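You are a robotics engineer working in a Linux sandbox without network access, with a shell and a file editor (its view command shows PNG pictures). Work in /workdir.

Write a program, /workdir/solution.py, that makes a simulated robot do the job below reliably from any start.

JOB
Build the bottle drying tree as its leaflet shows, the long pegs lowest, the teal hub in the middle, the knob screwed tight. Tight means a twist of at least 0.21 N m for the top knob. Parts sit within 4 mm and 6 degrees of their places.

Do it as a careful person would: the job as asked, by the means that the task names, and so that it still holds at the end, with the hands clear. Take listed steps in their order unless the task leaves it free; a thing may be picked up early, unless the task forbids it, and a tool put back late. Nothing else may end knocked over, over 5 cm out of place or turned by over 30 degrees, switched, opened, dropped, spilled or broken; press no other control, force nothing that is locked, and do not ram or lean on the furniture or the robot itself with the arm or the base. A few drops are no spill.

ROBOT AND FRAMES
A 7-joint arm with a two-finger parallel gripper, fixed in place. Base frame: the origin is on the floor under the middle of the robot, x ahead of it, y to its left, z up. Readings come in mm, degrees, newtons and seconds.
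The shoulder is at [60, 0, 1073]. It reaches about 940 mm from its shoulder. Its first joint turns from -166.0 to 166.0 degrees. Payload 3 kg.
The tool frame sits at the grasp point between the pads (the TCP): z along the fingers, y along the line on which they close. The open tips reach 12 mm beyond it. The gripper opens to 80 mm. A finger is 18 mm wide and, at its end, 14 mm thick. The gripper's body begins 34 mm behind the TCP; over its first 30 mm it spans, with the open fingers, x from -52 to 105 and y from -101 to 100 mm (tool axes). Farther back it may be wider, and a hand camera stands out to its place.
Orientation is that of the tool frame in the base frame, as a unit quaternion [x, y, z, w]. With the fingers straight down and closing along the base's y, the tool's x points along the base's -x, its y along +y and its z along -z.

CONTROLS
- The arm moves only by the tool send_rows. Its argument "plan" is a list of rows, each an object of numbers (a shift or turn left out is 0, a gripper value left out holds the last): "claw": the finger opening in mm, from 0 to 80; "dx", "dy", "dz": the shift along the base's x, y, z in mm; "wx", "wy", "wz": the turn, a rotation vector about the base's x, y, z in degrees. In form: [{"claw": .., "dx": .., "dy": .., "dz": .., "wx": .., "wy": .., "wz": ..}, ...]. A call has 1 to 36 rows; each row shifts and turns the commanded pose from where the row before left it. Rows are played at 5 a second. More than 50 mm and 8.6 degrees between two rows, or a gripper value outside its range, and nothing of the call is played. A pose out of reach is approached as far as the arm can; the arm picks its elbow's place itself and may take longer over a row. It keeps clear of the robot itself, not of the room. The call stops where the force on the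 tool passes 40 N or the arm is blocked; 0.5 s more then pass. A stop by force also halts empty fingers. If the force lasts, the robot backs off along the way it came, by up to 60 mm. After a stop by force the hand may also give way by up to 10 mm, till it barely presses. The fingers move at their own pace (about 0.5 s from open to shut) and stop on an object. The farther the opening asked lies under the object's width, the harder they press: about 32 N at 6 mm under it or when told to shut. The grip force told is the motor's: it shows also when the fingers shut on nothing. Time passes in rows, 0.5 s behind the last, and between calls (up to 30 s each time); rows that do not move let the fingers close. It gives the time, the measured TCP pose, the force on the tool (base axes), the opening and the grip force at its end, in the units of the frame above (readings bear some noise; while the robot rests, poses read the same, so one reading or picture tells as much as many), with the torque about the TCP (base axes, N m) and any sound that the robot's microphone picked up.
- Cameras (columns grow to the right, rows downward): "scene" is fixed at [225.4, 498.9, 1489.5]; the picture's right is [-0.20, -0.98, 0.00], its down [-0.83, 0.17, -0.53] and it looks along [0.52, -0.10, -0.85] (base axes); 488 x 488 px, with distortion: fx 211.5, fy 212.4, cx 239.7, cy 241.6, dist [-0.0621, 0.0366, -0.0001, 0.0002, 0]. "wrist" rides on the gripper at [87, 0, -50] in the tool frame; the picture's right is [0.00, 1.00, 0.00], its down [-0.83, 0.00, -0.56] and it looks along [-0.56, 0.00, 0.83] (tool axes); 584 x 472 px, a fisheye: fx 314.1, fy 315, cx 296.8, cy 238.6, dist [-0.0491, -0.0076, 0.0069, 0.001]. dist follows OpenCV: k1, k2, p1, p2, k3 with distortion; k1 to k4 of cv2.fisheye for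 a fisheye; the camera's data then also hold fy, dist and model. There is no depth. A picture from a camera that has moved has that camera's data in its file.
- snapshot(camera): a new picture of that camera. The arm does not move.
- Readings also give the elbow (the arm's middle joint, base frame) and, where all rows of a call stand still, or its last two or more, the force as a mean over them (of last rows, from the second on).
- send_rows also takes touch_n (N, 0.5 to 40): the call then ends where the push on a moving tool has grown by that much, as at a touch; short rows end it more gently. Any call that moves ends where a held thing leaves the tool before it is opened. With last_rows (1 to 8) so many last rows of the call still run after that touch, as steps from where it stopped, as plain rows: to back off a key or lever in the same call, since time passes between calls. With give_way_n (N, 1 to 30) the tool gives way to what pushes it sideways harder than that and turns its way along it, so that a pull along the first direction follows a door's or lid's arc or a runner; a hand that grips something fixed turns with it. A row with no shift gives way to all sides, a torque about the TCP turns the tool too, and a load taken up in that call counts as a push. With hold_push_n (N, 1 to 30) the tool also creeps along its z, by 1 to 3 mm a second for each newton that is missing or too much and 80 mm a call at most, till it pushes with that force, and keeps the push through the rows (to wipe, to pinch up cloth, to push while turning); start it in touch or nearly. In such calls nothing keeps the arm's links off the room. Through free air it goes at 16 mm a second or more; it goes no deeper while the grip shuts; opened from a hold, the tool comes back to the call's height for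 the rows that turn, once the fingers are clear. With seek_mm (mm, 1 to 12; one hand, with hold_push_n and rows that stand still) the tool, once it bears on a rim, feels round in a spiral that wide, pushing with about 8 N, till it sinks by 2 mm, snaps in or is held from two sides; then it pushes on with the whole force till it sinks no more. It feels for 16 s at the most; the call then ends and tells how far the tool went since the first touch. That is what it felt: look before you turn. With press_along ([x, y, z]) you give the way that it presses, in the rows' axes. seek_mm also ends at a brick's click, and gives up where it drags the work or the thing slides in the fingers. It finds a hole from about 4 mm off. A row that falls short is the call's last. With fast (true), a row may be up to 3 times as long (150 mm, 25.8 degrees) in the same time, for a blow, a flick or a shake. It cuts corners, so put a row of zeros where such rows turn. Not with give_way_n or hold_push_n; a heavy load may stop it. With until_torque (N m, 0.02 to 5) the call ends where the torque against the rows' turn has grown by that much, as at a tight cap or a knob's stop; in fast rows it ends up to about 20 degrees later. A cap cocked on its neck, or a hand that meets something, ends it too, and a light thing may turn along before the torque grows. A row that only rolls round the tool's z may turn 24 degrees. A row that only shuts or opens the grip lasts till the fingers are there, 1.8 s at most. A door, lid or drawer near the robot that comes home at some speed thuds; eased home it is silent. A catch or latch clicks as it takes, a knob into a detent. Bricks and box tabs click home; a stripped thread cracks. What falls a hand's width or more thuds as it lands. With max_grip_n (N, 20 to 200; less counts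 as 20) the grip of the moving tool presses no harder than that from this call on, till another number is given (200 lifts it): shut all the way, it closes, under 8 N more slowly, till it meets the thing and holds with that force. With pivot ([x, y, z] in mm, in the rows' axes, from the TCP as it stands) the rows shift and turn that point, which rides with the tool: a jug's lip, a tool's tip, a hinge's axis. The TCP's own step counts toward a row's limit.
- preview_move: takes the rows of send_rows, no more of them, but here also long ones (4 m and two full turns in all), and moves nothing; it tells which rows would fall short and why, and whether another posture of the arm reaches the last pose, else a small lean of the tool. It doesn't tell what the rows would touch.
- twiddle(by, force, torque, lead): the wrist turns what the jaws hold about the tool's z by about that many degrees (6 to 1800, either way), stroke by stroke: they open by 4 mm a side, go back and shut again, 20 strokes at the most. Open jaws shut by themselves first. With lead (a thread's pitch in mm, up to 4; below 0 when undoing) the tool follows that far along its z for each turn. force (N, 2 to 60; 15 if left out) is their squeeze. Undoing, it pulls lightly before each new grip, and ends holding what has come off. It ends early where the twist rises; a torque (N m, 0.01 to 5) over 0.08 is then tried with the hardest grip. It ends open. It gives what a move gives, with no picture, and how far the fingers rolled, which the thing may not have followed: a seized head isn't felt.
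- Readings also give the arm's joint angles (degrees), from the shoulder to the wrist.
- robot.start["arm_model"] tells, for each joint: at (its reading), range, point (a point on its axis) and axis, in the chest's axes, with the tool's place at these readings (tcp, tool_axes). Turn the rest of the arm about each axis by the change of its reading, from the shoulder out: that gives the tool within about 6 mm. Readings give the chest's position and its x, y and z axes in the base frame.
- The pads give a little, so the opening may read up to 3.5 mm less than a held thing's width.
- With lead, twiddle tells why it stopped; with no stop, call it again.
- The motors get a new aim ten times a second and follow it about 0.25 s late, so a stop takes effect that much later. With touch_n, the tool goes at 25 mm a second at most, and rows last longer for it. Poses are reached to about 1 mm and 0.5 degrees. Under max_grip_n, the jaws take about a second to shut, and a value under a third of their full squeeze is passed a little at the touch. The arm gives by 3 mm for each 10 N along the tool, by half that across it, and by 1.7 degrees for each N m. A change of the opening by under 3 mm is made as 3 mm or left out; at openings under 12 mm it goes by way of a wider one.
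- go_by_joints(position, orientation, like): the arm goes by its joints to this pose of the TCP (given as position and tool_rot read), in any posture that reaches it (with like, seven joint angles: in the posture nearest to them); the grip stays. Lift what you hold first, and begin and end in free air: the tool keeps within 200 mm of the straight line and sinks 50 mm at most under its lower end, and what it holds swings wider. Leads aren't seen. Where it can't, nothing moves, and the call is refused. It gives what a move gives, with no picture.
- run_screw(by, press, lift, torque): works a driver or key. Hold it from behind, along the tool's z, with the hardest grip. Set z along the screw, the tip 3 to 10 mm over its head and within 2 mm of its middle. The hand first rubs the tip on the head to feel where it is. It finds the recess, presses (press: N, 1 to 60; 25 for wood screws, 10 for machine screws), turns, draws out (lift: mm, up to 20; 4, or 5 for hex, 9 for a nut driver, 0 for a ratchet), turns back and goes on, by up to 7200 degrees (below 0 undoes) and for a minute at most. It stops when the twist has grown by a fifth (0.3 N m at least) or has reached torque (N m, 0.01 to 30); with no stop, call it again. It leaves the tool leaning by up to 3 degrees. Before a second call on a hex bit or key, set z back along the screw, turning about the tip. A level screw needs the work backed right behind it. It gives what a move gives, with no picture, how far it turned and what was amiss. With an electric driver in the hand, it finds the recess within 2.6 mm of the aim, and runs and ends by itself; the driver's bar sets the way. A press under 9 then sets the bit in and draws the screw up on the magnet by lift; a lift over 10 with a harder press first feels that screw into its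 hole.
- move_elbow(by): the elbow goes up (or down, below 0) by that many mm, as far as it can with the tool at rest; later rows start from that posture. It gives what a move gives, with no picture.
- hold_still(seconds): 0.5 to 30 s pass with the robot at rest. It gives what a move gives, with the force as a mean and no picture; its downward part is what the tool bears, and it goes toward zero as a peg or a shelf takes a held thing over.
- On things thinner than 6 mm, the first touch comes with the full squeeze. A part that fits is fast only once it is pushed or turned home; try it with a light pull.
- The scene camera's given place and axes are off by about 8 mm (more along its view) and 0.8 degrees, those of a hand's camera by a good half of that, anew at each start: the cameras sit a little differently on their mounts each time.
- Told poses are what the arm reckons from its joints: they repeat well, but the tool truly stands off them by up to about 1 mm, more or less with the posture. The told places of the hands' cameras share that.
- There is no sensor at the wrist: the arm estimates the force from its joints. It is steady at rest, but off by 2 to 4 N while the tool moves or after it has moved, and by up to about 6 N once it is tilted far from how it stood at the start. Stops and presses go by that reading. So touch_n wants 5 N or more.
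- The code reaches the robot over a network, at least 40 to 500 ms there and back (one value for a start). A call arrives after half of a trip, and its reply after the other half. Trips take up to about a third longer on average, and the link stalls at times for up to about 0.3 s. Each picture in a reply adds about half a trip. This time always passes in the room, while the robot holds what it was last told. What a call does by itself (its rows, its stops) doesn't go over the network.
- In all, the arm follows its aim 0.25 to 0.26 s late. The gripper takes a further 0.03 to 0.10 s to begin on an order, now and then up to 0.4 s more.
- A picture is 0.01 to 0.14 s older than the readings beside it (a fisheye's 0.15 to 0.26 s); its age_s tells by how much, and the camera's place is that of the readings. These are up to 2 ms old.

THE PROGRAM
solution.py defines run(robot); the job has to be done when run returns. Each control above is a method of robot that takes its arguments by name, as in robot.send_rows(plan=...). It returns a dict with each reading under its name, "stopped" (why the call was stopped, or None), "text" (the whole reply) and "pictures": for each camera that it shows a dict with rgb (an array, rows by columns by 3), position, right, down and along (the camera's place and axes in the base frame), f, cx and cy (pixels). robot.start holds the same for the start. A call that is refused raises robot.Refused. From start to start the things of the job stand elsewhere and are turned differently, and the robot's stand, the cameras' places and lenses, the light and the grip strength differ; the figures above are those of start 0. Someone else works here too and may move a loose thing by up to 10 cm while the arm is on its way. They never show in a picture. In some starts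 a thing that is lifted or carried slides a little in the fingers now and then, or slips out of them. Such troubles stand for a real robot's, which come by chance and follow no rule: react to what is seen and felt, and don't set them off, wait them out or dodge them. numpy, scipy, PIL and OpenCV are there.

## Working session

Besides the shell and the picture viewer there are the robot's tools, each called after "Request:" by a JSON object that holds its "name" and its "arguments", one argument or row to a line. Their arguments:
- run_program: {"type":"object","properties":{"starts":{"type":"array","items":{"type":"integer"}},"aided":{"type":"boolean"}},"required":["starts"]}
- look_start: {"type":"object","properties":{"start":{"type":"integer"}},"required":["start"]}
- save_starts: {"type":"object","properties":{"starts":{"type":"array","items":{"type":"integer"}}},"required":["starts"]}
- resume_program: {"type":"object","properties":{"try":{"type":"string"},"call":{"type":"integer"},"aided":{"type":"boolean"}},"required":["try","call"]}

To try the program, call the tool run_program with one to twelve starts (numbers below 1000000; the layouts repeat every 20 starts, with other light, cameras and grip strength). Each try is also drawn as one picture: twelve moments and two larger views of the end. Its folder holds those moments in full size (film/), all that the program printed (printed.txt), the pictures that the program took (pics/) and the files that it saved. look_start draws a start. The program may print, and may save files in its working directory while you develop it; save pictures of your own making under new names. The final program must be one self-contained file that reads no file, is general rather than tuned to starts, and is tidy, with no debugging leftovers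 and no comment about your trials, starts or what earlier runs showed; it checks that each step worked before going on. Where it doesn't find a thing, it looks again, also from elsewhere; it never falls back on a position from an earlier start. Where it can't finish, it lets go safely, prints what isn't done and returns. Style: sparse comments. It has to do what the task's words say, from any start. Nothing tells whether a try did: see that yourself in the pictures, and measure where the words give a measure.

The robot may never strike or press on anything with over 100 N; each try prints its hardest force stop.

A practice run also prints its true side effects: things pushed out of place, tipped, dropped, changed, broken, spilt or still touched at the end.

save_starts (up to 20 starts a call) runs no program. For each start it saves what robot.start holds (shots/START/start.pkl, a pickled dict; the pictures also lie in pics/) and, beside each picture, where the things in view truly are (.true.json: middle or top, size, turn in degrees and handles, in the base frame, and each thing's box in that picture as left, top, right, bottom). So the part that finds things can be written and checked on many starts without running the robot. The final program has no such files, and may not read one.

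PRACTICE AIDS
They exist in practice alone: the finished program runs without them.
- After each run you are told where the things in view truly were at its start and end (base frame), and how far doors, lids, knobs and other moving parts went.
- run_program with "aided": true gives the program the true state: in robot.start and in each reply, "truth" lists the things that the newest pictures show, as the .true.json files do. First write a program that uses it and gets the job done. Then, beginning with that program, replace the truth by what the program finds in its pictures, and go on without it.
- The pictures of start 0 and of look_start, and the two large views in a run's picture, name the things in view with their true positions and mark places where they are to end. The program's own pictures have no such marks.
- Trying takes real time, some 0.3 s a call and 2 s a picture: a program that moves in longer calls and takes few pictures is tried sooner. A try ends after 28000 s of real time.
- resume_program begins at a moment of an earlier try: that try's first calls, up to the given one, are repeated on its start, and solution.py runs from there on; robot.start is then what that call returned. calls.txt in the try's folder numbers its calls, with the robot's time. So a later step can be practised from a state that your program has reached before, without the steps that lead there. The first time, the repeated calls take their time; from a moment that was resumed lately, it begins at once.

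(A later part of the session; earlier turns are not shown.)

```bash
cd /workdir && cat build.sh && wc -l src/*.py && cat src/g_job.py
```

```text
#!/bin/sh
# build.sh [extra files]: src/*.py -> solution.py (extra files are appended for development only)
cd /workdir && cat src/[a-z]_*.py > lib.py && cat lib.py "$@" > solution.py && python3 -c "import solution"
  171 src/a_base.py
  189 src/b_shapes.py
  157 src/c_vision.py
  212 src/d_arm.py
  257 src/e_finding.py
  187 src/f_planning.py
  543 src/g_job.py
 1716 total


# ---------------------------------------------------------------- looking round

class Lookout:
    """Keeps the room's record in step with what the camera shows."""

    def __init__(self, arm):
        self.arm, self.room, self.board = arm, arm.room, None

    def find_base(self):
        arm, room = self.arm, self.room
        scene, foot = arm.robot.start["pictures"]["scene"], arm.kinematics.shoulder * [1, 1, 0] + BENCH * Z
        aim = scene["position"] + np.multiply(scene["along"], (BENCH - scene["position"][2]) / scene["along"][2])
        for swing, reach in ((0, 600), (20, 640), (-20, 640), (0, 520), (45, 600), (-45, 600)):
            room.origin, room.dish, room.back = None, None, turn((heading(aim - foot) + swing) * Z)[:, 0]
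            room.dish = find_dish(arm.look_at(foot + reach * room.back, 420), foot + reach * room.back)
            if room.dish is None:
                continue
            room.origin, room.back = room.dish.at, unit(room.dish.at - foot)
            views = [arm.look_at(room.origin + up * Z, distance, yaw, pitch) for up, distance, yaw, pitch in
                     ((60, 280, 0, -8), (120, 200, -65, -8), (170, 150, 0, -20), (120, 200, 65, -8), (110, 220, 0, 15))]
            room.dish, quality = calibrate(room.dish, views)
            if quality > 0.5:
                faces = (room.dish.pose @ symmetries("white"))[:, :3, 0]
                room.origin, room.back = room.dish.at, unit(faces[np.argmax(faces @ room.back)] * [1, 1, 0])
                self.board = board_tint(views, room.dish)
                return
            arm.mount[:] = MOUNT
        raise Trouble("the base was not found")

    def follow_tree(self, views):
        """Sets the record to how the tree stands now: the loose base creeps, and each hub has some play on the post."""
        room = self.room
        tree = settle(assembly(room.dish, room.tree[1:]), views, yaws=(-4, 0, 4), reach=7)
        if support(tree, views) < 0.3:
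            return self.find_tree_again()
        room.move(room.tree, tree.pose)
        for parts in map(room.tier, range(len(room.hubs))):
            tier, others = assembly(parts[0], parts[1:]), [part for part in room.tree if part not in parts]
            seen = best_of(tier, tier.pose @ spin(np.arange(-6.0, 7)), views, others)[0]
            seen = fit(seen, views, [0.3, 0.3, 0.1, 0.01, 0.01, 2], (3, 2), others)
            if support(seen, views, others) > 0.3:
                room.move(parts, seen.pose)

    def askew(self, level):
        """How far the tier in which the hand holds a peg is turned on the post; 0 if that can't be made out."""
        room, views, parts = self.room, [self.arm.view()], self.room.tier(level)
        others = [part for part in room.tree if part not in parts] + [self.arm.load]
        seen = settle(assembly(parts[0], parts[1:]), views, others, range(-6, 7, 2), 3)
        if support(seen, views, others) < 0.3:
            return 0.0
        room.move(parts, upright(seen.pose, parts[0].at))
        return turn_of(seen.pose[:3, :3] @ room.dish.pose[:3, :3].T)[2]

    def find_tree_again(self):
        arm, room = self.arm, self.room
        for yaw in (0, -50, 50):
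            rim = find_dish(arm.look_at(room.dish.at, 460, yaw), room.dish.at)
            if rim is None:
                continue
            room.move(room.tree, shifted(room.dish.pose, rim.at - room.dish.at))
            views = [arm.look_at(room.dish.at + 110 * Z, 240, side, -8) for side in (-60, 0, 60)]
            tree = settle(assembly(room.dish, room.tree[1:]), views, yaws=range(0, 360, 5))
            if support(tree, views) > 0.4:
                return room.move(room.tree, tree.pose)
        raise Trouble("the base was not found")

    def drift(self, view):
        """How far the tree, seen from here, stands from its place in the record; None if it isn't there."""
        tree, others = assembly(self.room.dish, self.room.hubs), [*self.room.pegs.values(), self.arm.load]
        seen = fit(tree, [view], [2, 2, 0.01, 0.01, 0.01, 0.01], (6, 4, 3, 2, 2), others)
        return seen.at - tree.at if support(seen, [view], others) > 0.3 else None

    def sight(self, part, views=()):
        """The part as the pictures show it in about that place, or None. On doubt it is looked at from elsewhere."""
        views, others = list(views), self.room.around(part)
        for yaw in (0, -55, 55):
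            if yaw or not views:
                views.append(self.arm.look_at(part.middle, 200, yaw, -10))
            seen = refit(part, views, others)
            if is_there(seen, views, self.board, others):
                return seen
        return None

    def missing(self, kind):
        wanted = sum((hub == kind) + 4 * (peg == kind) for hub, peg in TIERS) + (kind == "knob")
        return wanted - sum(part.kind == kind for part in [*self.room.parts, self.arm.held] if part)

    def record(self, part):
        room = self.room
        for level, number in product(range(len(room.hubs)), range(4)):
            peg = seated_peg(level, room.hubs[level], number)
            off = carry(inverse(peg.pose), part.at[None])[0]
            in_socket = part.kind == peg.kind and norm(off[:2]) < 6 and off[2] < SOCKET_DEPTH
            if in_socket and (level, number) not in room.pegs:
                part.sunk = SOCKET_DEPTH
                if off[2] < 4:
                    room.pegs[level, number] = peg
                    return
        room.loose.append(part)
        if part.sunk and not part.fallen:
            room.holes = [hole for hole in room.holes if norm(hole.at - part.at) > 15] + [part]

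    def search(self, first=False):
        """Finds the parts that are not accounted for, standing or fallen."""
        arm, room, views, tried = self.arm, self.room, [], []
        for number, (back, *angle) in enumerate(((-70, 350, 0, -10), (-30, 300, 40, -20), (-150, 380, -40, -15))):
            latest = [arm.look_at(room.spot(right, back), *angle) for right in (-270, -100, 100, 270)]
            views += latest
            for kind in filter(self.missing, NAME):
                for part in find_standing(kind, latest, room, self.board):
                    part = self.missing(kind) and (part if first else self.sight(part))
                    if part:
                        self.record(part)
            if arm.lost_at is not None and any(map(self.missing, NAME)):
                under = arm.lost_at * [1, 1, 0] + BENCH * Z
                views += [arm.look_at(under, 280, 25 * number + yaw, -25) for yaw in (-70, 20)]
            if arm.lost_at is not None or number == 2:
                for kind in filter(self.missing, NAME):
                    self.search_fallen(kind, views, tried)
            if not any(map(self.missing, NAME)):
                break
        room.unseen = []

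    def search_fallen(self, kind, views, tried):
        arm, room = self.arm, self.room
        grids = [level_grid(room.dish.at, 480 if up < 45 else 130, BENCH + up, 3) for up in range(-6, 200, 12)]
        spots = stray_spots(kind, views, room, self.board, grids, room.origin if arm.lost_at is None else arm.lost_at)
        for spot in [spot for spot in spots if all(was != kind or norm(spot - at) > 30 for was, at in tried)][:4]:
            tried.append((kind, spot))
            with suppress(Trouble):
                close = [arm.look_at(spot, 200, yaw, pitch) for yaw, pitch in ((0, -25), (-60, 0), (60, 0))]
                grids = [level_grid(spot, 45, spot[2] + up, 1.5) for up in range(-30, 31, 3)]
                marks = stray_spots(kind, close, room, self.board, grids, spot)
                part = marks and find_fallen(kind, marks[0], close, self.board, room.parts)
                if part:
                    self.record(part)
            if not self.missing(kind):
                return


# ---------------------------------------------------------------- the job

NUDGES = np.array([[0, 0], [0, 0], [1, 0], [-1, 0], [0, 1], [0, -1], [2, 0], [-2, 0]])
SNUG, TIGHT = 0.15, 0.4


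class Job:
    def __init__(self, robot):
        self.robot, self.room = robot, Room()
        self.arm = Arm(robot, self.room)
        self.lookout = Lookout(self.arm)
        self.written_off, self.tree_moved, self.tight = {}, False, False

    # seats

    def hub_seat(self, level):
        height = COLLAR + level * HUB_HEIGHT
        entry = STUD_TOP - height
        return Seat(TIERS[level][0], shifted(self.room.dish.pose, height * Z), entry, entry - 26, slides=True)

    def knob_seat(self):
        height = COLLAR + len(TIERS) * HUB_HEIGHT
        entry = STUD_TOP - height
        return Seat("knob", shifted(self.room.dish.pose, height * Z), entry, entry - 2.4, play=1.3)

    def parking(self, part):
        """A free hole of the rack for a peg, the board for other parts."""
        holes = [hole.pose for hole in self.room.holes
                 if hole.kind == part.kind and all(norm(other.at - hole.at) > 15 for other in self.room.loose)]
        return Seat(part.kind, holes, RACK_HEIGHT + 3, RACK_HEIGHT - 12, play=1.1) if holes else Rest(part, self.arm)

    # handling

    def look_for(self, kind):
        missing = self.lookout.missing
        if missing(kind) > self.written_off.get(kind, 0) or all(part.kind != kind for part in self.room.loose):
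            self.lookout.search()
            self.written_off = {other: missing(other) for other in NAME}

    def stock(self, kind):
        """The loose parts of a kind; those that have gone missing are searched for."""
        self.look_for(kind)
        parts = [part for part in self.room.loose if part.kind == kind]
        if not parts:
            raise Trouble(f"no {NAME[kind]} was found")
        return parts

    def take(self, part, place, grip):
        arm, room, kind = self.arm, self.room, part.kind
        arm.travel(backed(place @ grip), open_width(kind))
        seen = self.lookout.sight(part, [arm.view()])
        if seen is None:
            room.loose = [other for other in room.loose if other is not part and not (part.sunk and other.kind == kind)]
            room.holes = [hole for hole in room.holes if hole is not part]
            raise Trouble(f"the {NAME[kind]} was no longer where it had been")
        part.pose = place if part.fallen else seen.pose @ inverse(part.pose) @ place
        goal = part.pose @ grip
        if max(apart(arm.tool, backed(goal))) > 15:
            arm.travel(backed(goal), open_width(kind))
        room.loose.remove(part)
        arm.move(backed(goal, 40), goal, step=5, touch_n=14)
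        if apart(arm.tool, goal)[0] < 3.5:
            arm.grip(0)
        if abs(arm.gap - WIDTH[kind]) > 4:
            arm.lost_at = part.middle
            arm.shunned.append(goal)
            self.let_go(kind)
            raise Trouble(f"the fingers missed the {NAME[kind]}")
        arm.held = Part(kind, inverse(arm.tool) @ part.pose)
        arm.move(shifted(arm.tool, LIFT * (part.axis if part.sunk else Z)), step=12)
        self.check_hand(part.fallen)

    def fetch(self, seats):
        """Takes up a part for one of the seats, after setting it aside if need be. Returns that seat."""
        arm, kind = self.arm, seats[0].kind
        for _ in range(7):
            parts = self.stock(kind)
            fallen = [part for part in parts if part.fallen]
            if fallen and self.set_aside(fallen, self.parking(fallen[0])):
                continue
            plan = choose(arm, fallen or [part for part in parts if norm(part.at - self.room.dish.at) < 165], seats)
            if not plan and fallen and kind in PEGS and self.set_aside(fallen, Rest(fallen[0], arm)):
                continue
            plan = plan or choose(arm, parts, seats)
            if plan:
                self.take(*plan[2:])
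                return plan[1]
            if not self.set_aside(parts, self.parking(parts[0])):
                self.dig_out(parts[0])
                break
        raise Trouble(f"there was no way to take a {NAME[kind]} to its place")

    def check_hand(self, may_swing=False):
        """Looks how the held part sits in the fingers."""
        view = self.arm.view()
        self.arm.held = find_in_hand(self.arm.held, view, self.lookout.board, may_swing) or self.arm.held
        return view

    def bring(self, seat):
        """Carries the held part over its seat. Returns its pose when home, and the heights to hover and let go at."""
        arm = self.arm
        for _ in range(3):
            grip = inverse(arm.held.pose)
            homes, heights, q, cost = seat.ways_in(arm, grip)
            best = np.argmin(cost + 0.03 * abs(q - arm.joints).sum(1))
            if np.isinf(cost[best]):
                raise Trouble(f"the {NAME[seat.kind]} could not be put in as it was held")
            arm.travel(shifted(homes[best] @ grip, heights[best, 0] * seat.axis))
            view = self.check_hand()
            if max(apart(grip, inverse(arm.held.pose))) < 4:
                break
        drift = self.lookout.drift(view) if seat.places[0, 2, 3] > BENCH + 10 else 0 * Z
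        if drift is None:
            self.tree_moved = True
            raise Trouble("the base was no longer where it had been")
        return shifted(homes[best], drift), *heights[best]

    def put(self, seat):
        """Brings the held part into the seat and keeps hold of it. Returns its pose when home."""
        arm = self.arm

        def go(level, **options):
            return arm.move(shifted(aim, level * seat.axis) @ inverse(arm.held.pose), **options)

        def height():
            return (arm.load.at - aim[:3, 3]) @ seat.axis

        for nudge in NUDGES * seat.play:
            home, hover, stop = self.bring(seat)
            aim = shifted(home, nudge @ [np.cross(arm.tool[:3, 1], seat.axis), arm.tool[:3, 1]])
            if not go(seat.entry + 3, step=4, touch_n=10):
                go(stop or -6, step=2, touch_n=10)
            if abs(height() - stop) > 3:
                self.check_hand()
            if stop + 3 < height() < seat.inside and seat.kind != "knob":
                go(stop or -3, step=2, touch_n=20)
            if -4.5 < height() < seat.inside:
                return home
            go(hover, step=8)
        arm.shunned.append(home @ inverse(arm.held.pose))
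        raise Trouble(f"the {NAME[seat.kind]} would not go in")

    def let_go(self, kind):
        arm, self.arm.held = self.arm, None
        arm.grip(open_width(kind) + 8)
        arm.move(backed(arm.tool))

    def set_down(self, seat):
        part = Part(seat.kind, self.put(seat), 0 if isinstance(seat, Rest) else RACK_HEIGHT)
        self.let_go(seat.kind)
        if part.fallen:
            self.arm.lost_at = part.middle
        else:
            self.lookout.record(part)

    def set_aside(self, parts, seat):
        """Moves one of the parts to that seat, where it is easier to take. Returns whether that could be done."""
        plan = choose(self.arm, parts, [seat])
        if plan:
            self.take(*plan[2:])
            self.set_down(plan[1])
        return bool(plan)

    def reach(self, stations, opening, skip):
        """Moves the open fingers to that pose of the first station from which the others are passed best."""
        arm = self.arm
        q, cost = effort(arm, stations, opening, skip)
        goal = stations[0][np.argmin(cost + 0.1 * abs(q - arm.joints).sum(1))]
        if apart(arm.tool, goal)[0] > 15:
            arm.travel(backed(goal), opening)
        if np.isinf(cost.min()) or arm.move(goal, step=4, touch_n=14):
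            raise Trouble("something is in the way to the top of the post")

    def carry_tree(self, spot):
        """Lifts the tree by its post, just off the board, and stands it on that spot."""
        arm, room = self.arm, self.room
        way = (spot - room.dish.at) * [1, 1, 0]
        if norm(way) < 8:
            return
        height = max(COLLAR + len(room.hubs) * HUB_HEIGHT + 14, POST_HEIGHT - 8)
        tools = room.dish.pose @ pose(fingers_down(np.arange(0.0, 360, 90)), height * Z)
        self.reach([tools, shifted(tools, way)], 30, room.tree)
        arm.grip(0)
        start = arm.tool
        if arm.gap > 3:
            arm.move(shifted(start, 14 * Z), shifted(start, 14 * Z + way), step=4, touch_n=25)
            arm.move(shifted(arm.tool, (start - arm.tool)[2, 3] * Z), step=2)
            room.move(room.tree, shifted(room.dish.pose, (arm.tool - start)[:3, 3] * [1, 1, 0]))
        arm.grip(30)
        arm.move(backed(arm.tool))
        self.inspect()
        if norm(spot - room.dish.at) > 15:
            raise Trouble("the tree could not be moved")

    def dig_out(self, part):
        """Stands the tree elsewhere for as long as it takes to set aside a part that it hems in."""
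        def clear_away():
            parts = [other for other in self.stock(part.kind) if other.fallen] or self.stock(part.kind)
            return self.set_aside(parts, self.parking(part)) or self.set_aside(parts, Rest(part, self.arm))

        spot = place_for_tree(self.arm, part)
        if spot is not None:
            try:
                self.attempt(self.carry_tree, spot)
                self.attempt(clear_away)
            finally:
                self.attempt(self.carry_tree, self.room.origin)

    def empty_hand(self):
        arm = self.arm
        for seat_for in (self.parking, lambda part: Rest(part, arm)):
            if arm.held:
                with suppress(Trouble):
                    self.set_down(seat_for(arm.load))
        if arm.held:
            with suppress(Trouble):
                arm.move(shifted(arm.tool, (BENCH - arm.load.lowest) * Z), step=4, touch_n=8)
                arm.lost_at = arm.tool[:3, 3]
                self.let_go(arm.held.kind)

    def stand_clear(self):
        with suppress(Trouble, self.robot.Refused):
            self.arm.grip(min(self.arm.gap + 20, 80))
            self.arm.move(backed(self.arm.tool), shifted(backed(self.arm.tool), 80 * Z), step=8, touch_n=15)

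    # steps

    def mount_hub(self, level):
        lookout, seat = self.lookout, self.hub_seat(level)
        hub = lookout.missing(seat.kind) and lookout.sight(Part(seat.kind, seat.places[0]))
        if not hub:
            self.fetch([seat])
            self.put(seat)
            self.let_go(seat.kind)
            hub = lookout.sight(Part(seat.kind, seat.places[0]), [self.arm.view()])
        if not hub or abs(hub.at[2] - seat.places[0, 2, 3]) > 3.5:
            self.arm.lost_at = self.room.dish.at
            raise Trouble(f"the {NAME[seat.kind]} is not down on the post")
        self.room.hubs.append(hub.placed(upright(hub.pose, seat.places[0, :3, 3])))

    def make_room(self):
        """Moves away the parts from which the growing tree would keep the hand."""
        for seat in self.hub_seat(1), self.hub_seat(2), self.knob_seat():
            parts = self.stock(seat.kind)
            with self.room.foreseen(TIERS_UNDER[seat.kind]):
                plan = choose(self.arm, parts, [seat])
                easy = plan and ways_to_take(self.arm, plan[2], plan[4])[2].min() < 35
            if not easy:
                self.set_aside(parts, self.parking(parts[0]))

    def square_tier(self, level):
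        """Turns a tier to the middle of its play on the post, by the peg that the hand holds in it."""
        arm, turned = self.arm, 0.0
        for _ in range(6):
            askew = self.lookout.askew(level)
            step = -np.clip(askew, -2.5, 2.5)
            turned += step
            if abs(askew) < 0.7 or abs(turned) > 8:
                return
            if arm.move(turned_about(self.room.dish.at, step * Z) @ arm.tool, step=1, touch_n=12):
                return

    def mount_peg(self, level):
        arm, room = self.arm, self.room
        hub, kind = room.hubs[level], TIERS[level][1]
        self.look_for(kind)
        if not self.open_sockets(level):
            return
        seats = {Seat(kind, hub.pose @ socket_pose(hub.kind, number), SOCKET_DEPTH, SOCKET_DEPTH - 12): number
                 for number in range(4) if (level, number) not in room.pegs}
        seat = self.fetch(list(seats))
        self.put(seat)
        if len(seats) == 1:
            self.square_tier(level)
        self.let_go(kind)
        view = arm.view()
        if not self.check_peg(level, seats[seat], [view]):
            raise Trouble(f"the {NAME[kind]} did not stay home in its socket")
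        room.move(room.tier(level), upright(refit(hub, [view], room.around(hub)).pose, hub.at))

    def check_peg(self, level, number, views):
        """Whether the socket holds its peg; the record is set to what is seen."""
        room, peg = self.room, seated_peg(level, self.room.hubs[level], number)
        room.pegs.pop((level, number), None)
        seen = self.lookout.sight(peg, views)
        if seen and (seen.at - peg.at) @ peg.axis > 3:
            seen = self.lookout.sight(peg, views + [self.arm.look_at(peg.middle, 200, yaw, -10) for yaw in (-55, 55)])
        if seen is None:
            self.arm.lost_at = peg.middle
            room.unseen.append(peg)
        elif (seen.at - peg.at) @ peg.axis > 4:
            room.loose.append(seen)
        else:
            room.pegs[level, number] = peg
        return (level, number) in room.pegs

    def reach_knob(self, depth):
        """Puts the open fingers round the knob on the post, with room for the wrist to turn."""
        knob = self.room.knob
        tools = pose(fingers_down(np.arange(0.0, 360, 15)), knob.top - depth * Z)
        self.reach([tools, turned_about(knob.at, -45 * Z) @ tools], open_width("knob"), [knob])

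    def tighten(self):
        """The last turn, pressing down so that the loose base stays put. Returns whether the twist was felt."""
        arm = self.arm
        self.reach_knob(6)
        arm.grip(0)
        arm.follow(np.array([arm.tool] * 6), hold_push_n=9)
        turns = turned_about(self.room.knob.at, np.outer(np.arange(1, 25) * -1.5, Z))
        stopped = arm.follow(turns @ arm.tool, hold_push_n=9, until_torque=TIGHT)
        arm.follow(shifted(arm.tool, (0 if stopped else 3) * Z)[None], open_width("knob"))
        return "torque" in str(stopped)

    def mount_knob(self):
        arm, room, seat = self.arm, self.room, self.knob_seat()
        if not room.knob:
            self.fetch([seat])
            self.put(seat)
            room.knob, arm.held = arm.load, None
        pressed = False
        for _ in range(7):
            if arm.gap > WIDTH["knob"] + 6:
                self.reach_knob(7.5)
            before = arm.tool[2, 3]
            reply = arm.read(self.robot.twiddle(by=1800, force=20, torque=SNUG, lead=THREAD_LEAD))
            room.knob.pose = shifted(room.knob.pose, (arm.tool[2, 3] - before) * Z)
            view = arm.view()
            self.lookout.follow_tree([view])
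            room.knob = self.lookout.sight(room.knob, [view])
            if room.knob is None:
                arm.lost_at = room.dish.at
                raise Trouble("the knob came off the post")
            if "twist" in str(reply["stopped"]) and room.knob.at[2] < seat.places[0, 2, 3] + 2.5:
                self.tight = pressed and abs(reply["fingers rolled"]) < 120 or self.tighten()
                if self.tight:
                    return self.let_go("knob")
                pressed = True
        self.let_go("knob")
        raise Trouble("the knob did not come tight")

    def inspect(self):
        views = [self.arm.look_at(self.room.dish.at + 130 * Z, 270, yaw, -15) for yaw in (-55, 55, 0)]
        self.lookout.follow_tree(views)
        for level, number in list(self.room.pegs):
            self.check_peg(level, number, views)

    def attempt(self, step, *arguments):
        """Runs a step, and again after trouble, until the same trouble keeps coming back."""
        troubles = []
        while True:
            try:
                if self.tree_moved:
                    self.lookout.find_tree_again()
                    self.tree_moved = False
                return step(*arguments)
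            except (Trouble, self.robot.Refused) as trouble:
                troubles.append(str(trouble))
                self.empty_hand()
                if len(troubles) == 8 or troubles.count(troubles[-1]) == 3:
                    raise Trouble(troubles[-1]) from None

    def open_sockets(self, level):
        return 4 - sum(tier == level for tier, _ in self.room.pegs)

    def left_to_do(self):
        left = []
        for level, (hub, peg) in enumerate(TIERS):
            if level >= len(self.room.hubs):
                left.append(f"the {NAME[hub]} of tier {level + 1}")
            if self.open_sockets(level):
                left.append(f"{self.open_sockets(level)} of the {NAME[peg]}s of tier {level + 1}")
        return left if self.tight else left + ["screwing the knob tight"]

    def build(self):
        self.attempt(self.lookout.find_base)
        self.attempt(self.lookout.search, True)
        for _ in range(3):
            for level in range(len(TIERS)):
                if level == len(self.room.hubs):
                    self.attempt(self.mount_hub, level)
                    if level == 0:
                        with suppress(Trouble):
                            self.attempt(self.make_room)
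                while self.open_sockets(level):
                    self.attempt(self.mount_peg, level)
            if not self.tight:
                self.attempt(self.mount_knob)
            self.attempt(self.inspect)
            if not self.left_to_do():
                return
        raise Trouble("pegs keep coming out")


def run(robot):
    job = Job(robot)
    try:
        job.build()
        print("The drying tree is built and its knob is tight.")
    except Trouble as trouble:
        job.stand_clear()
        print(f"Stopped: {trouble}. Not done: {', '.join(job.left_to_do()) or 'the last look at the tree'}.")
```

```bash
cd /workdir && cat dev_twist.py && cat t54.py && cat t53.py && cat dev_log.py && python3 t54.py 028 | head -150
```

```text
def _tw(tag,r):
    T=r.get('truth') or []
    k=[t['yaw'] for t in T if t['name']=='top knob'];h=[t['yaw'] for t in sorted(T,key=lambda t:t['centre'][2]) if t['name']=='peg hub']
    snd=[l for l in r.get('text','').split('\n') if 'sound' in l or 'crack' in l]
    with open('tw.txt','a') as f: print(tag,'q7 %.1f'%r['joint angles'][6],'Mz %.2f'%r['moment'][2],'Fz %.1f'%r['ft_force'][2],'z %.1f'%r['position'][2],'gap %.1f'%r['finger_gap'],'grip %.0f'%r['grasp_force'],'knob',k,'hubs',h,r['stopped'] or '',snd or '',file=f)
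def _tighten(self):
    arm=self.arm;rb=self.robot
    _tw('snug',arm.reply)
    for rep in range(3):
        self.reach_knob(6);_tw('reached',arm.reply)
        arm.follow(turned_about(self.room.knob.at,np.outer([2,4,2,0],Z))@arm.tool);_tw('preturn',arm.reply)
        for _ in range(2): _tw('still',arm.read(rb.hold_still(seconds=1.5)))
        arm.grip(0);_tw('shut',arm.reply)
        arm.follow(np.array([arm.tool]*6),hold_push_n=11);_tw('push',arm.reply)
        start=arm.tool
        for i in range(1,12):
            now=pose(turn((-4*(i-1))*Z)@start[:3,:3],arm.tool[:3,3])
            rows=[dict(wz=-2.)]*2+[dict(wz=0.)]*2
            _tw('turn%d'%(4*i),arm.read(rb.send_rows(plan=rows,hold_push_n=11)))
        for _ in range(2): _tw('still',arm.read(rb.hold_still(seconds=1.5)))
        arm.follow(shifted(arm.tool,3*Z)[None],open_width('knob'));_tw('open',arm.reply)
        for _ in range(2): _tw('still',arm.read(rb.hold_still(seconds=1.5)))
        v=arm.view();self.lookout.follow_tree([v])
    with open('tw.txt','a') as f: print(arm.reply['text'],file=f)
    return True
Job.tighten=_tighten
def _build(self):
    self.attempt(self.lookout.find_base);self.attempt(self.lookout.search,True)
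    for level in range(3): self.attempt(self.mount_hub,level)
    self.attempt(self.mount_knob)
Job.build=_build
import re,glob,sys
for d in sorted(glob.glob('runs/%s_*'%sys.argv[1])):
    L=open(d+'/tw.txt').read().split('\n');print('==',d);k0=h0=None;out=[]
    for l in L:
        m=re.match(r'(\w+) q7 (\S+) Mz (\S+) Fz (\S+) z (\S+) gap (\S+) grip (\S+) knob \[(.*?)\] hubs \[(.*?)\](.*)',l)
        if not m: continue
        tag,q,M,F,z,gap,grip,k,h,rest=m.groups()
        k=float(k) if k else None;h=float(h.split(',')[0]) if h else None
        if k0 is None: k0,h0=k,h
        if tag=='reached': print(' '.join(out));out=[]
        w=lambda a,b:'?' if a is None else '%d'%(-((a-b+180)%360-180))
        if tag.startswith('turn'): out.append('%s/%s/%s'%(M[:5].replace('0.','.'),w(k,k0),w(h,h0))+('!'+rest[:40] if rest.strip() else ''))
        elif tag=='push': out.append('push(g%s F%s z%s) %s |'%(grip,F,z,M))
        elif tag=='open': out.append('| open z%s %s'%(z,M))
        else: out.append(tag[:2]+M.replace('0.','.'))
    print(' '.join(out))
from dv import *
import re
for d in sorted(glob.glob('runs/02[01457]_*')):
    try: N=open(d+'/notes.txt').read().split('\n')
    except: continue
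    i=[k for k,l in enumerate(N) if 'tightened' in l]
    if not i: continue
    i=i[0];v=int(re.search(r' v(\d+) ',N[i]).group(1));m=re.search(r'row (\d+): the torque',N[i-1])
    tw=[l.split()[-3] for l in N[:i] if 'twist at' in l]
    L=stream(d.split('/')[1])
    def get(r,name,z):
        return [t for t in r['truth'] or [] if t['name']==name and abs(t['centre'][2]-z)<6]
    def last(rs,name,z):
        for r in rs[::-1]:
            g=get(r,name,z)
            if g: return g[0]
    a,b=last(L[:v+1],'top knob',951),last(L[v+1:],'top knob',951);ha,hb=last(L[:v+1],'peg hub',810),last(L[v+1:],'peg hub',810)
    if a and b: print(d[5:],'row',m and m.group(1),'rolled',tw,'knob',a['yaw'],'->',b['yaw'],'d %.0f'%((b['yaw']-a['yaw']+180)%360-180),'hub d %.0f'%(hb['yaw']-ha['yaw']),a['centre'][2],b['centre'][2])
print(b)


# ---- development only
import pickle,time,sys,traceback
np.set_printoptions(suppress=True,precision=1,linewidth=200)
_T0=time.time();_VIEWS=[];_JOB=[];_TRUTH=[None]
def note(*a):
    with open('notes.txt','a') as f:
        print('%4.0f %4.0f v%d'%(time.time()-_T0,_JOB[0].arm.reply['time_s'],len(_VIEWS)-1),*[('%.2f'%x if isinstance(x,float) else x) for x in a],file=f)
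def _logged_view(self):
    t=self.tool[:3,3].copy();r=self.robot.snapshot(camera='wrist');v=View(r['pictures']['wrist'],t,self.gap,self.mount);self.tool=v.tool
    j=_JOB[0];p=dict(r['pictures']['wrist']);_TRUTH[0]=r.get('truth')
    _VIEWS.append(1);pickle.dump(dict(pic=p,tcp=t,gap=self.gap,mount=self.mount.copy(),held=self.held and (self.held.kind,self.held.pose),board=j.lookout.board,back=j.room.back,
        parts=[(q.kind,q.pose,q.sunk) for q in j.room.parts],truth=r.get('truth')),open('views.pkl','ab'))
    return v
Arm.view=_logged_view
def _wrap(owner,name,after=None,before=None):
    old=owner[name] if isinstance(owner,dict) else getattr(owner,name)
    def new(*a,**k):
        if before: before(*a,**k)
        r=old(*a,**k)
        if after: after(r,*a,**k)
        return r
    if isinstance(owner,dict): owner[name]=new
    else: setattr(owner,name,new)
def _read(self,reply):
    if _JOB:
        extra=[l for l in reply.get('text','').split('\n') if 'sound' in l or 'heard' in l];s=str(reply.get('stopped'))
        s='TOUCH' if 'as much as was asked' in s else s[:120];seat=getattr(_JOB[0],'_seat',None);h=''
        if seat and self.held:
            t=pose(Rotation.from_quat(reply['tool_rot']).as_matrix(),reply['position']);h='h=%.1f'%(((t@self.held.pose)[:3,3]-seat.places[0,:3,3])@seat.axis)
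        if reply.get('stopped') or extra or 'fingers rolled' in reply: note('   !',s,h,extra or '',np.array(reply['ft_force']),np.array(reply['position']),reply['finger_gap'],reply.get('fingers rolled',''),'q3 %.0f'%reply['joint angles'][2])
_wrap(Arm,'read',before=_read)
_wrap(Job,'__init__',lambda r,s,robot:_JOB.append(s))
def _true(p):
    T=[t for t in _TRUTH[0] or [] if norm(np.array(t['centre'])-p.middle)<14 and t['name']!='drip dish']
    return 'true d%s yaw %.0f'%(np.array(T[0]['centre'])-p.middle,(T[0]['yaw']-heading(_JOB[0].room.dish.pose[:3,0])+45)%90-45) if T else ''
def _yaw(p): return '%.1f'%turn_of(p.pose[:3,:3]@_JOB[0].room.dish.pose[:3,:3].T)[2] if p.kind in HUBS and p.fallen else ''
_G=globals()
_wrap(_G,'find_in_hand',lambda f,held,view,board,sw:note('  hand',held.kind,*(('NONE',) if f is None else (f.at-held.at,f.top-held.top,'%.2f'%support(f.placed(view.tool@f.pose),[view]),_JOB[0].arm.gap,_true(f.placed(view.tool@f.pose))))))
_wrap(_G,'refit',lambda s,p,views,others:note('  refit',p.kind,len(views),s.middle-p.middle,'%.1f'%angle_between(s.axis,p.axis),_yaw(s),'s%.2f c%.2f'%(support(s,views,others),coloured(s,views,_JOB[0].lookout.board,others)),_true(s)))
_wrap(_G,'find_fallen',lambda p,kind,mark,*a:note('fallen',kind,mark,p and (p.middle,int(p.tilt),_true(p))))
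_wrap(_G,'calibrate',lambda r,*a:note('calibrated',r[0].at,heading(r[0].pose[:3,0]),r[1]))
_wrap(Lookout,'drift',lambda r,s,v:note('  drift',r))
_wrap(Lookout,'search',lambda r,s,*a:note('searched',{k:s.missing(k) for k in NAME if s.missing(k)}),lambda s,*a:note('search'))
_wrap(Job,'take',before=lambda s,part,place,grip:note('take',part.kind,part.at,'tilt %.0f pitch %.0f'%(part.tilt,np.degrees(np.arctan2(-(grip[:3,:3].T@Z)[0],-(grip[:3,:3].T@Z)[2])))))
def _put(s,seat): s._seat=seat;note('put',type(seat).__name__,seat.places[0,:3,3]-s.room.dish.at)
def _put_done(r,s,seat): s._seat=None;note('  in at %.1f'%(((s.arm.tool@s.arm.held.pose)[:3,3]-r[:3,3])@seat.axis))
_wrap(Job,'put',_put_done,_put)
_wrap(Job,'empty_hand',before=lambda s:note('TROUBLE',repr(sys.exc_info()[1])))
def _pegyaw(l):
    T=[np.array(t['centre']) for t in _TRUTH[0] or [] if 'hub' not in t['name'] and 'peg' in t['name'] and abs(t['centre'][2]-(845,883,935)[l])<4];d=_JOB[0].room.dish.at
    T=[t for t in T if norm((t-d)[:2])<75]
    return '%d pegs %.1f'%(len(T),np.mean([(heading(t-np.mean(T,0))-45*(l!=1)+45)%90-45 for t in T])) if len(T)==4 else ''
_wrap(Lookout,'askew',lambda r,s,l:note('  askew',l,float(r),'abs %.1f'%((heading(s.room.hubs[l].pose[:3,0])%90)-45),_pegyaw(l)))
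_wrap(Job,'tighten',lambda r,s:note('tightened',r))
_wrap(Job,'inspect',before=lambda s:note('inspect'))
_wrap(Lookout,'follow_tree',lambda r,s,v:note('  followed',s.room.dish.at-s.room.origin))
_wrap(_G,'place_for_tree',lambda r,arm,p:note('place_for_tree',p.kind,p.middle,None if r is None else r-arm.room.dish.at))
_wrap(Job,'carry_tree',lambda r,s,spot:note('  carried',s.room.dish.at-spot,heading(s.room.dish.pose[:3,0])),lambda s,spot:note('carry',spot-s.room.dish.at,heading(s.room.dish.pose[:3,0])))
== runs/028_start134
sn-.02
re.03 pr.04 st.03 st.04 sh-.06 push(g36 F10.6 z955.5) -0.15 | .30/0/0 .37/4/0 .22/8/0 .62/11/0 .48/15/0 .34/18/0 .63/22/1 .61/25/2 .49/28/2 .52/29/2 .38/29/2 st.19 st.20 | open z950.8 0.15 st.14 st.14
re-.04 pr.00 st-.01 st-.01 sh-.02 push(g37 F10.8 z956.1) 0.02 | .62/32/4 .72/35/5 .57/35/5 .40/36/5 .44/36/5 .45/36/5 .37/37/5 .20/37/5 .05/37/5 .16/37/5 .54/37/5 st.16 st.19 | open z953.2 0.11 st.11 st.11
re.01 pr.00 st.01 st.01 sh-.11 push(g35 F11.9 z955.5) -0.01 | .01/38/6 .59/38/6 .55/39/6 .41/39/6 .37/40/6 .34/40/6 .28/40/6 .33/40/6 .18/42/6 .22/44/6 .16/47/6 st.09 st.05 | open z949.8 0.00 st.00 st.00
== runs/028_start141
sn.06
re.08 pr.14 st.14 st.15 sh.10 push(g40 F11.7 z955.0) 0.19 | .23/4/0 .42/8/0 .20/11/0 .49/15/0 .57/17/0 .55/18/1 .41/18/1 .33/18/1 .32/18/1 .11/18/1 -.09/18/1 st-.11 st.11 | open z950.8 0.02 st.02 st.02
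re.16 pr.14 st.13 st.14 sh.17 push(g39 F10.0 z954.7) 0.40 | .33/19/1 .33/19/1 .19/19/1 .21/19/1 .33/19/1 .64/20/1 .49/23/1 .68/26/1 .45/29/1 .53/29/1 .44/30/1 st.22 st.08 | open z949.7 -0.03 st-.03 st-.04
re.06 pr.12 st.12 st.12 sh-.01 push(g39 F10.5 z954.6) 0.25 | .21/30/1 .25/30/1 .23/30/1 .01/30/1 .52/30/1 .53/31/1 .56/31/1 .23/34/1 .22/38/1 .35/42/1 .17/46/1 st.14 st.14 | open z949.2 0.12 st.11 st.12
== runs/028_start147
sn.03
re.03 pr.01 st.01 st.01 sh.02 push(g21 F13.0 z955.8) -0.01 | .25/4/0 .39/8/0 .37/10/0 .14/10/0 .04/11/0 .14/11/1 .14/11/1 .07/11/1 .12/11/1 .34/12/1 .38/15/1 st.20 st.14 | open z953.7 0.07 st.04 st.08
re.10 pr.00 st.01 st.01 sh.28 push(g20 F10.9 z955.2) 0.29 | .29/16/1 .30/16/1 .29/16/1 .18/16/1 .16/19/1 .27/23/1 .18/27/1 .19/31/1 .33/35/1 .38/39/1 .30/42/1 st.24 st.20 | open z948.9 0.06 st.06 st.07
re-.14 pr.00 st.00 st.01 sh.04 push(g21 F11.3 z955.1) 0.05 | -.03/43/1 .15/43/1 .07/43/1 .40/43/1 .28/43/1 .26/47/1 .26/51/1 .32/55/1 .29/59/1 .37/63/1 .37/67/1 st.23 st.23 | open z948.2 0.13 st.15 st.16
== runs/028_start155
sn.05
re-.02 pr.11 st.11 st.11 sh.16 push(g43 F10.4 z955.9) 0.01 | -.04/0/0 .33/0/0 .20/3/0 .38/6/0 .52/10/0 .43/13/0 .70/16/0 .67/20/0 .61/22/0 .49/23/0 .49/23/0 st.26 st.29 | open z949.9 0.09 st.10 st.10
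re-.02 pr.09 st.07 st.08 sh.22 push(g43 F11.9 z955.5) 0.06 | .46/24/0 .34/24/0 .29/24/0 .35/24/0 .06/24/0 .38/24/0 .77/25/0 .24/28/0 .18/32/0 .18/37/0 .30/41/0 st.26 st.25 | open z946.6 0.10 st.10 st.10
re-.02 pr-.07 st-.07 st-.07 sh-.16 push(g43 F10.5 z955.5) -0.13 | .09/41/0 -.05/41/0 .52/41/0 .74/42/1 .61/43/1 .41/43/1 .48/43/1 .31/43/1 .10/47/1 .15/51/1 .31/55/1 st.24 st.23 | open z946.6 -0.02 st-.03 st-.02
== runs/028_start98
sn-.12
re-.15 pr-.13 st-.14 st-.15 sh-.20 push(g23 F9.6 z956.0) -0.18 | -.07/4/0 .05/7/0 -.13/8/0 .06/9/0 .10/12/0 .23/16/0 .21/19/0 .28/23/1 .31/26/1 .49/29/2 .47/31/2 st.10 st.19 | open z953.3 -0.11 st-.11 st-.12
re-.11 pr-.10 st-.11 st-.10 sh.07 push(g22 F11.8 z956.2) -0.01 | .23/31/2 .19/32/2 .14/32/2 .15/32/2 .07/32/2 .00/32/2 -.12/32/2 .34/32/2 .28/33/2 .23/33/2 .18/34/2 st.07 st-.03 | open z951.9 -0.03 st-.03 st-.04
re-.14 pr-.16 st-.16 st-.16 sh-.20 push(g23 F10.6 z956.5) -0.17 | .08/34/2 .10/34/2 -.01/34/2 -.12/34/2 -.13/34/2 -.01/34/2 .26/36/4 .20/37/5 .14/38/5 .15/38/5 .16/39/5 st.08 st.01 | open z952.2 -0.13 st-.13 st-.13
== runs/028_start99
sn-.15
re-.24 pr-.25 st-.25 st-.25 sh-.17 push(g44 F12.6 z956.3) -0.21 | -.07/4/0 -.13/8/0 -.11/11/0 .23/16/0 .31/19/1 .32/23/2 .34/27/2 .33/30/3 .30/34/4 .38/38/5 .39/42/7 st.26 st.19 | open z953.7 -0.09 st-.11 st-.10
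re.04 pr-.28 st-.28 st-.28 sh-.21 push(g43 F10.5 z955.3) -0.29 | -.03/42/7 .53/43/7 .33/44/7 .16/45/7 .12/45/7 .35/46/7 .24/46/7 .03/46/7 -.12/47/7 -.12/47/7 -.07/47/7 st.05 st-.23 | open z950.3 -0.24 st-.24 st-.23
re-.21 pr-.20 st-.20 st-.20 sh-.26 push(g44 F11.1 z956.1) -0.32 | -.09/47/7 .08/47/7 .37/48/8 .44/51/10 .47/54/13 .13/58/16 .32/61/18 .16/63/20 .26/64/20 .27/65/21 .27/65/21 st.20 st-.02 | open z953.9 -0.16 st-.16 st-.15
```

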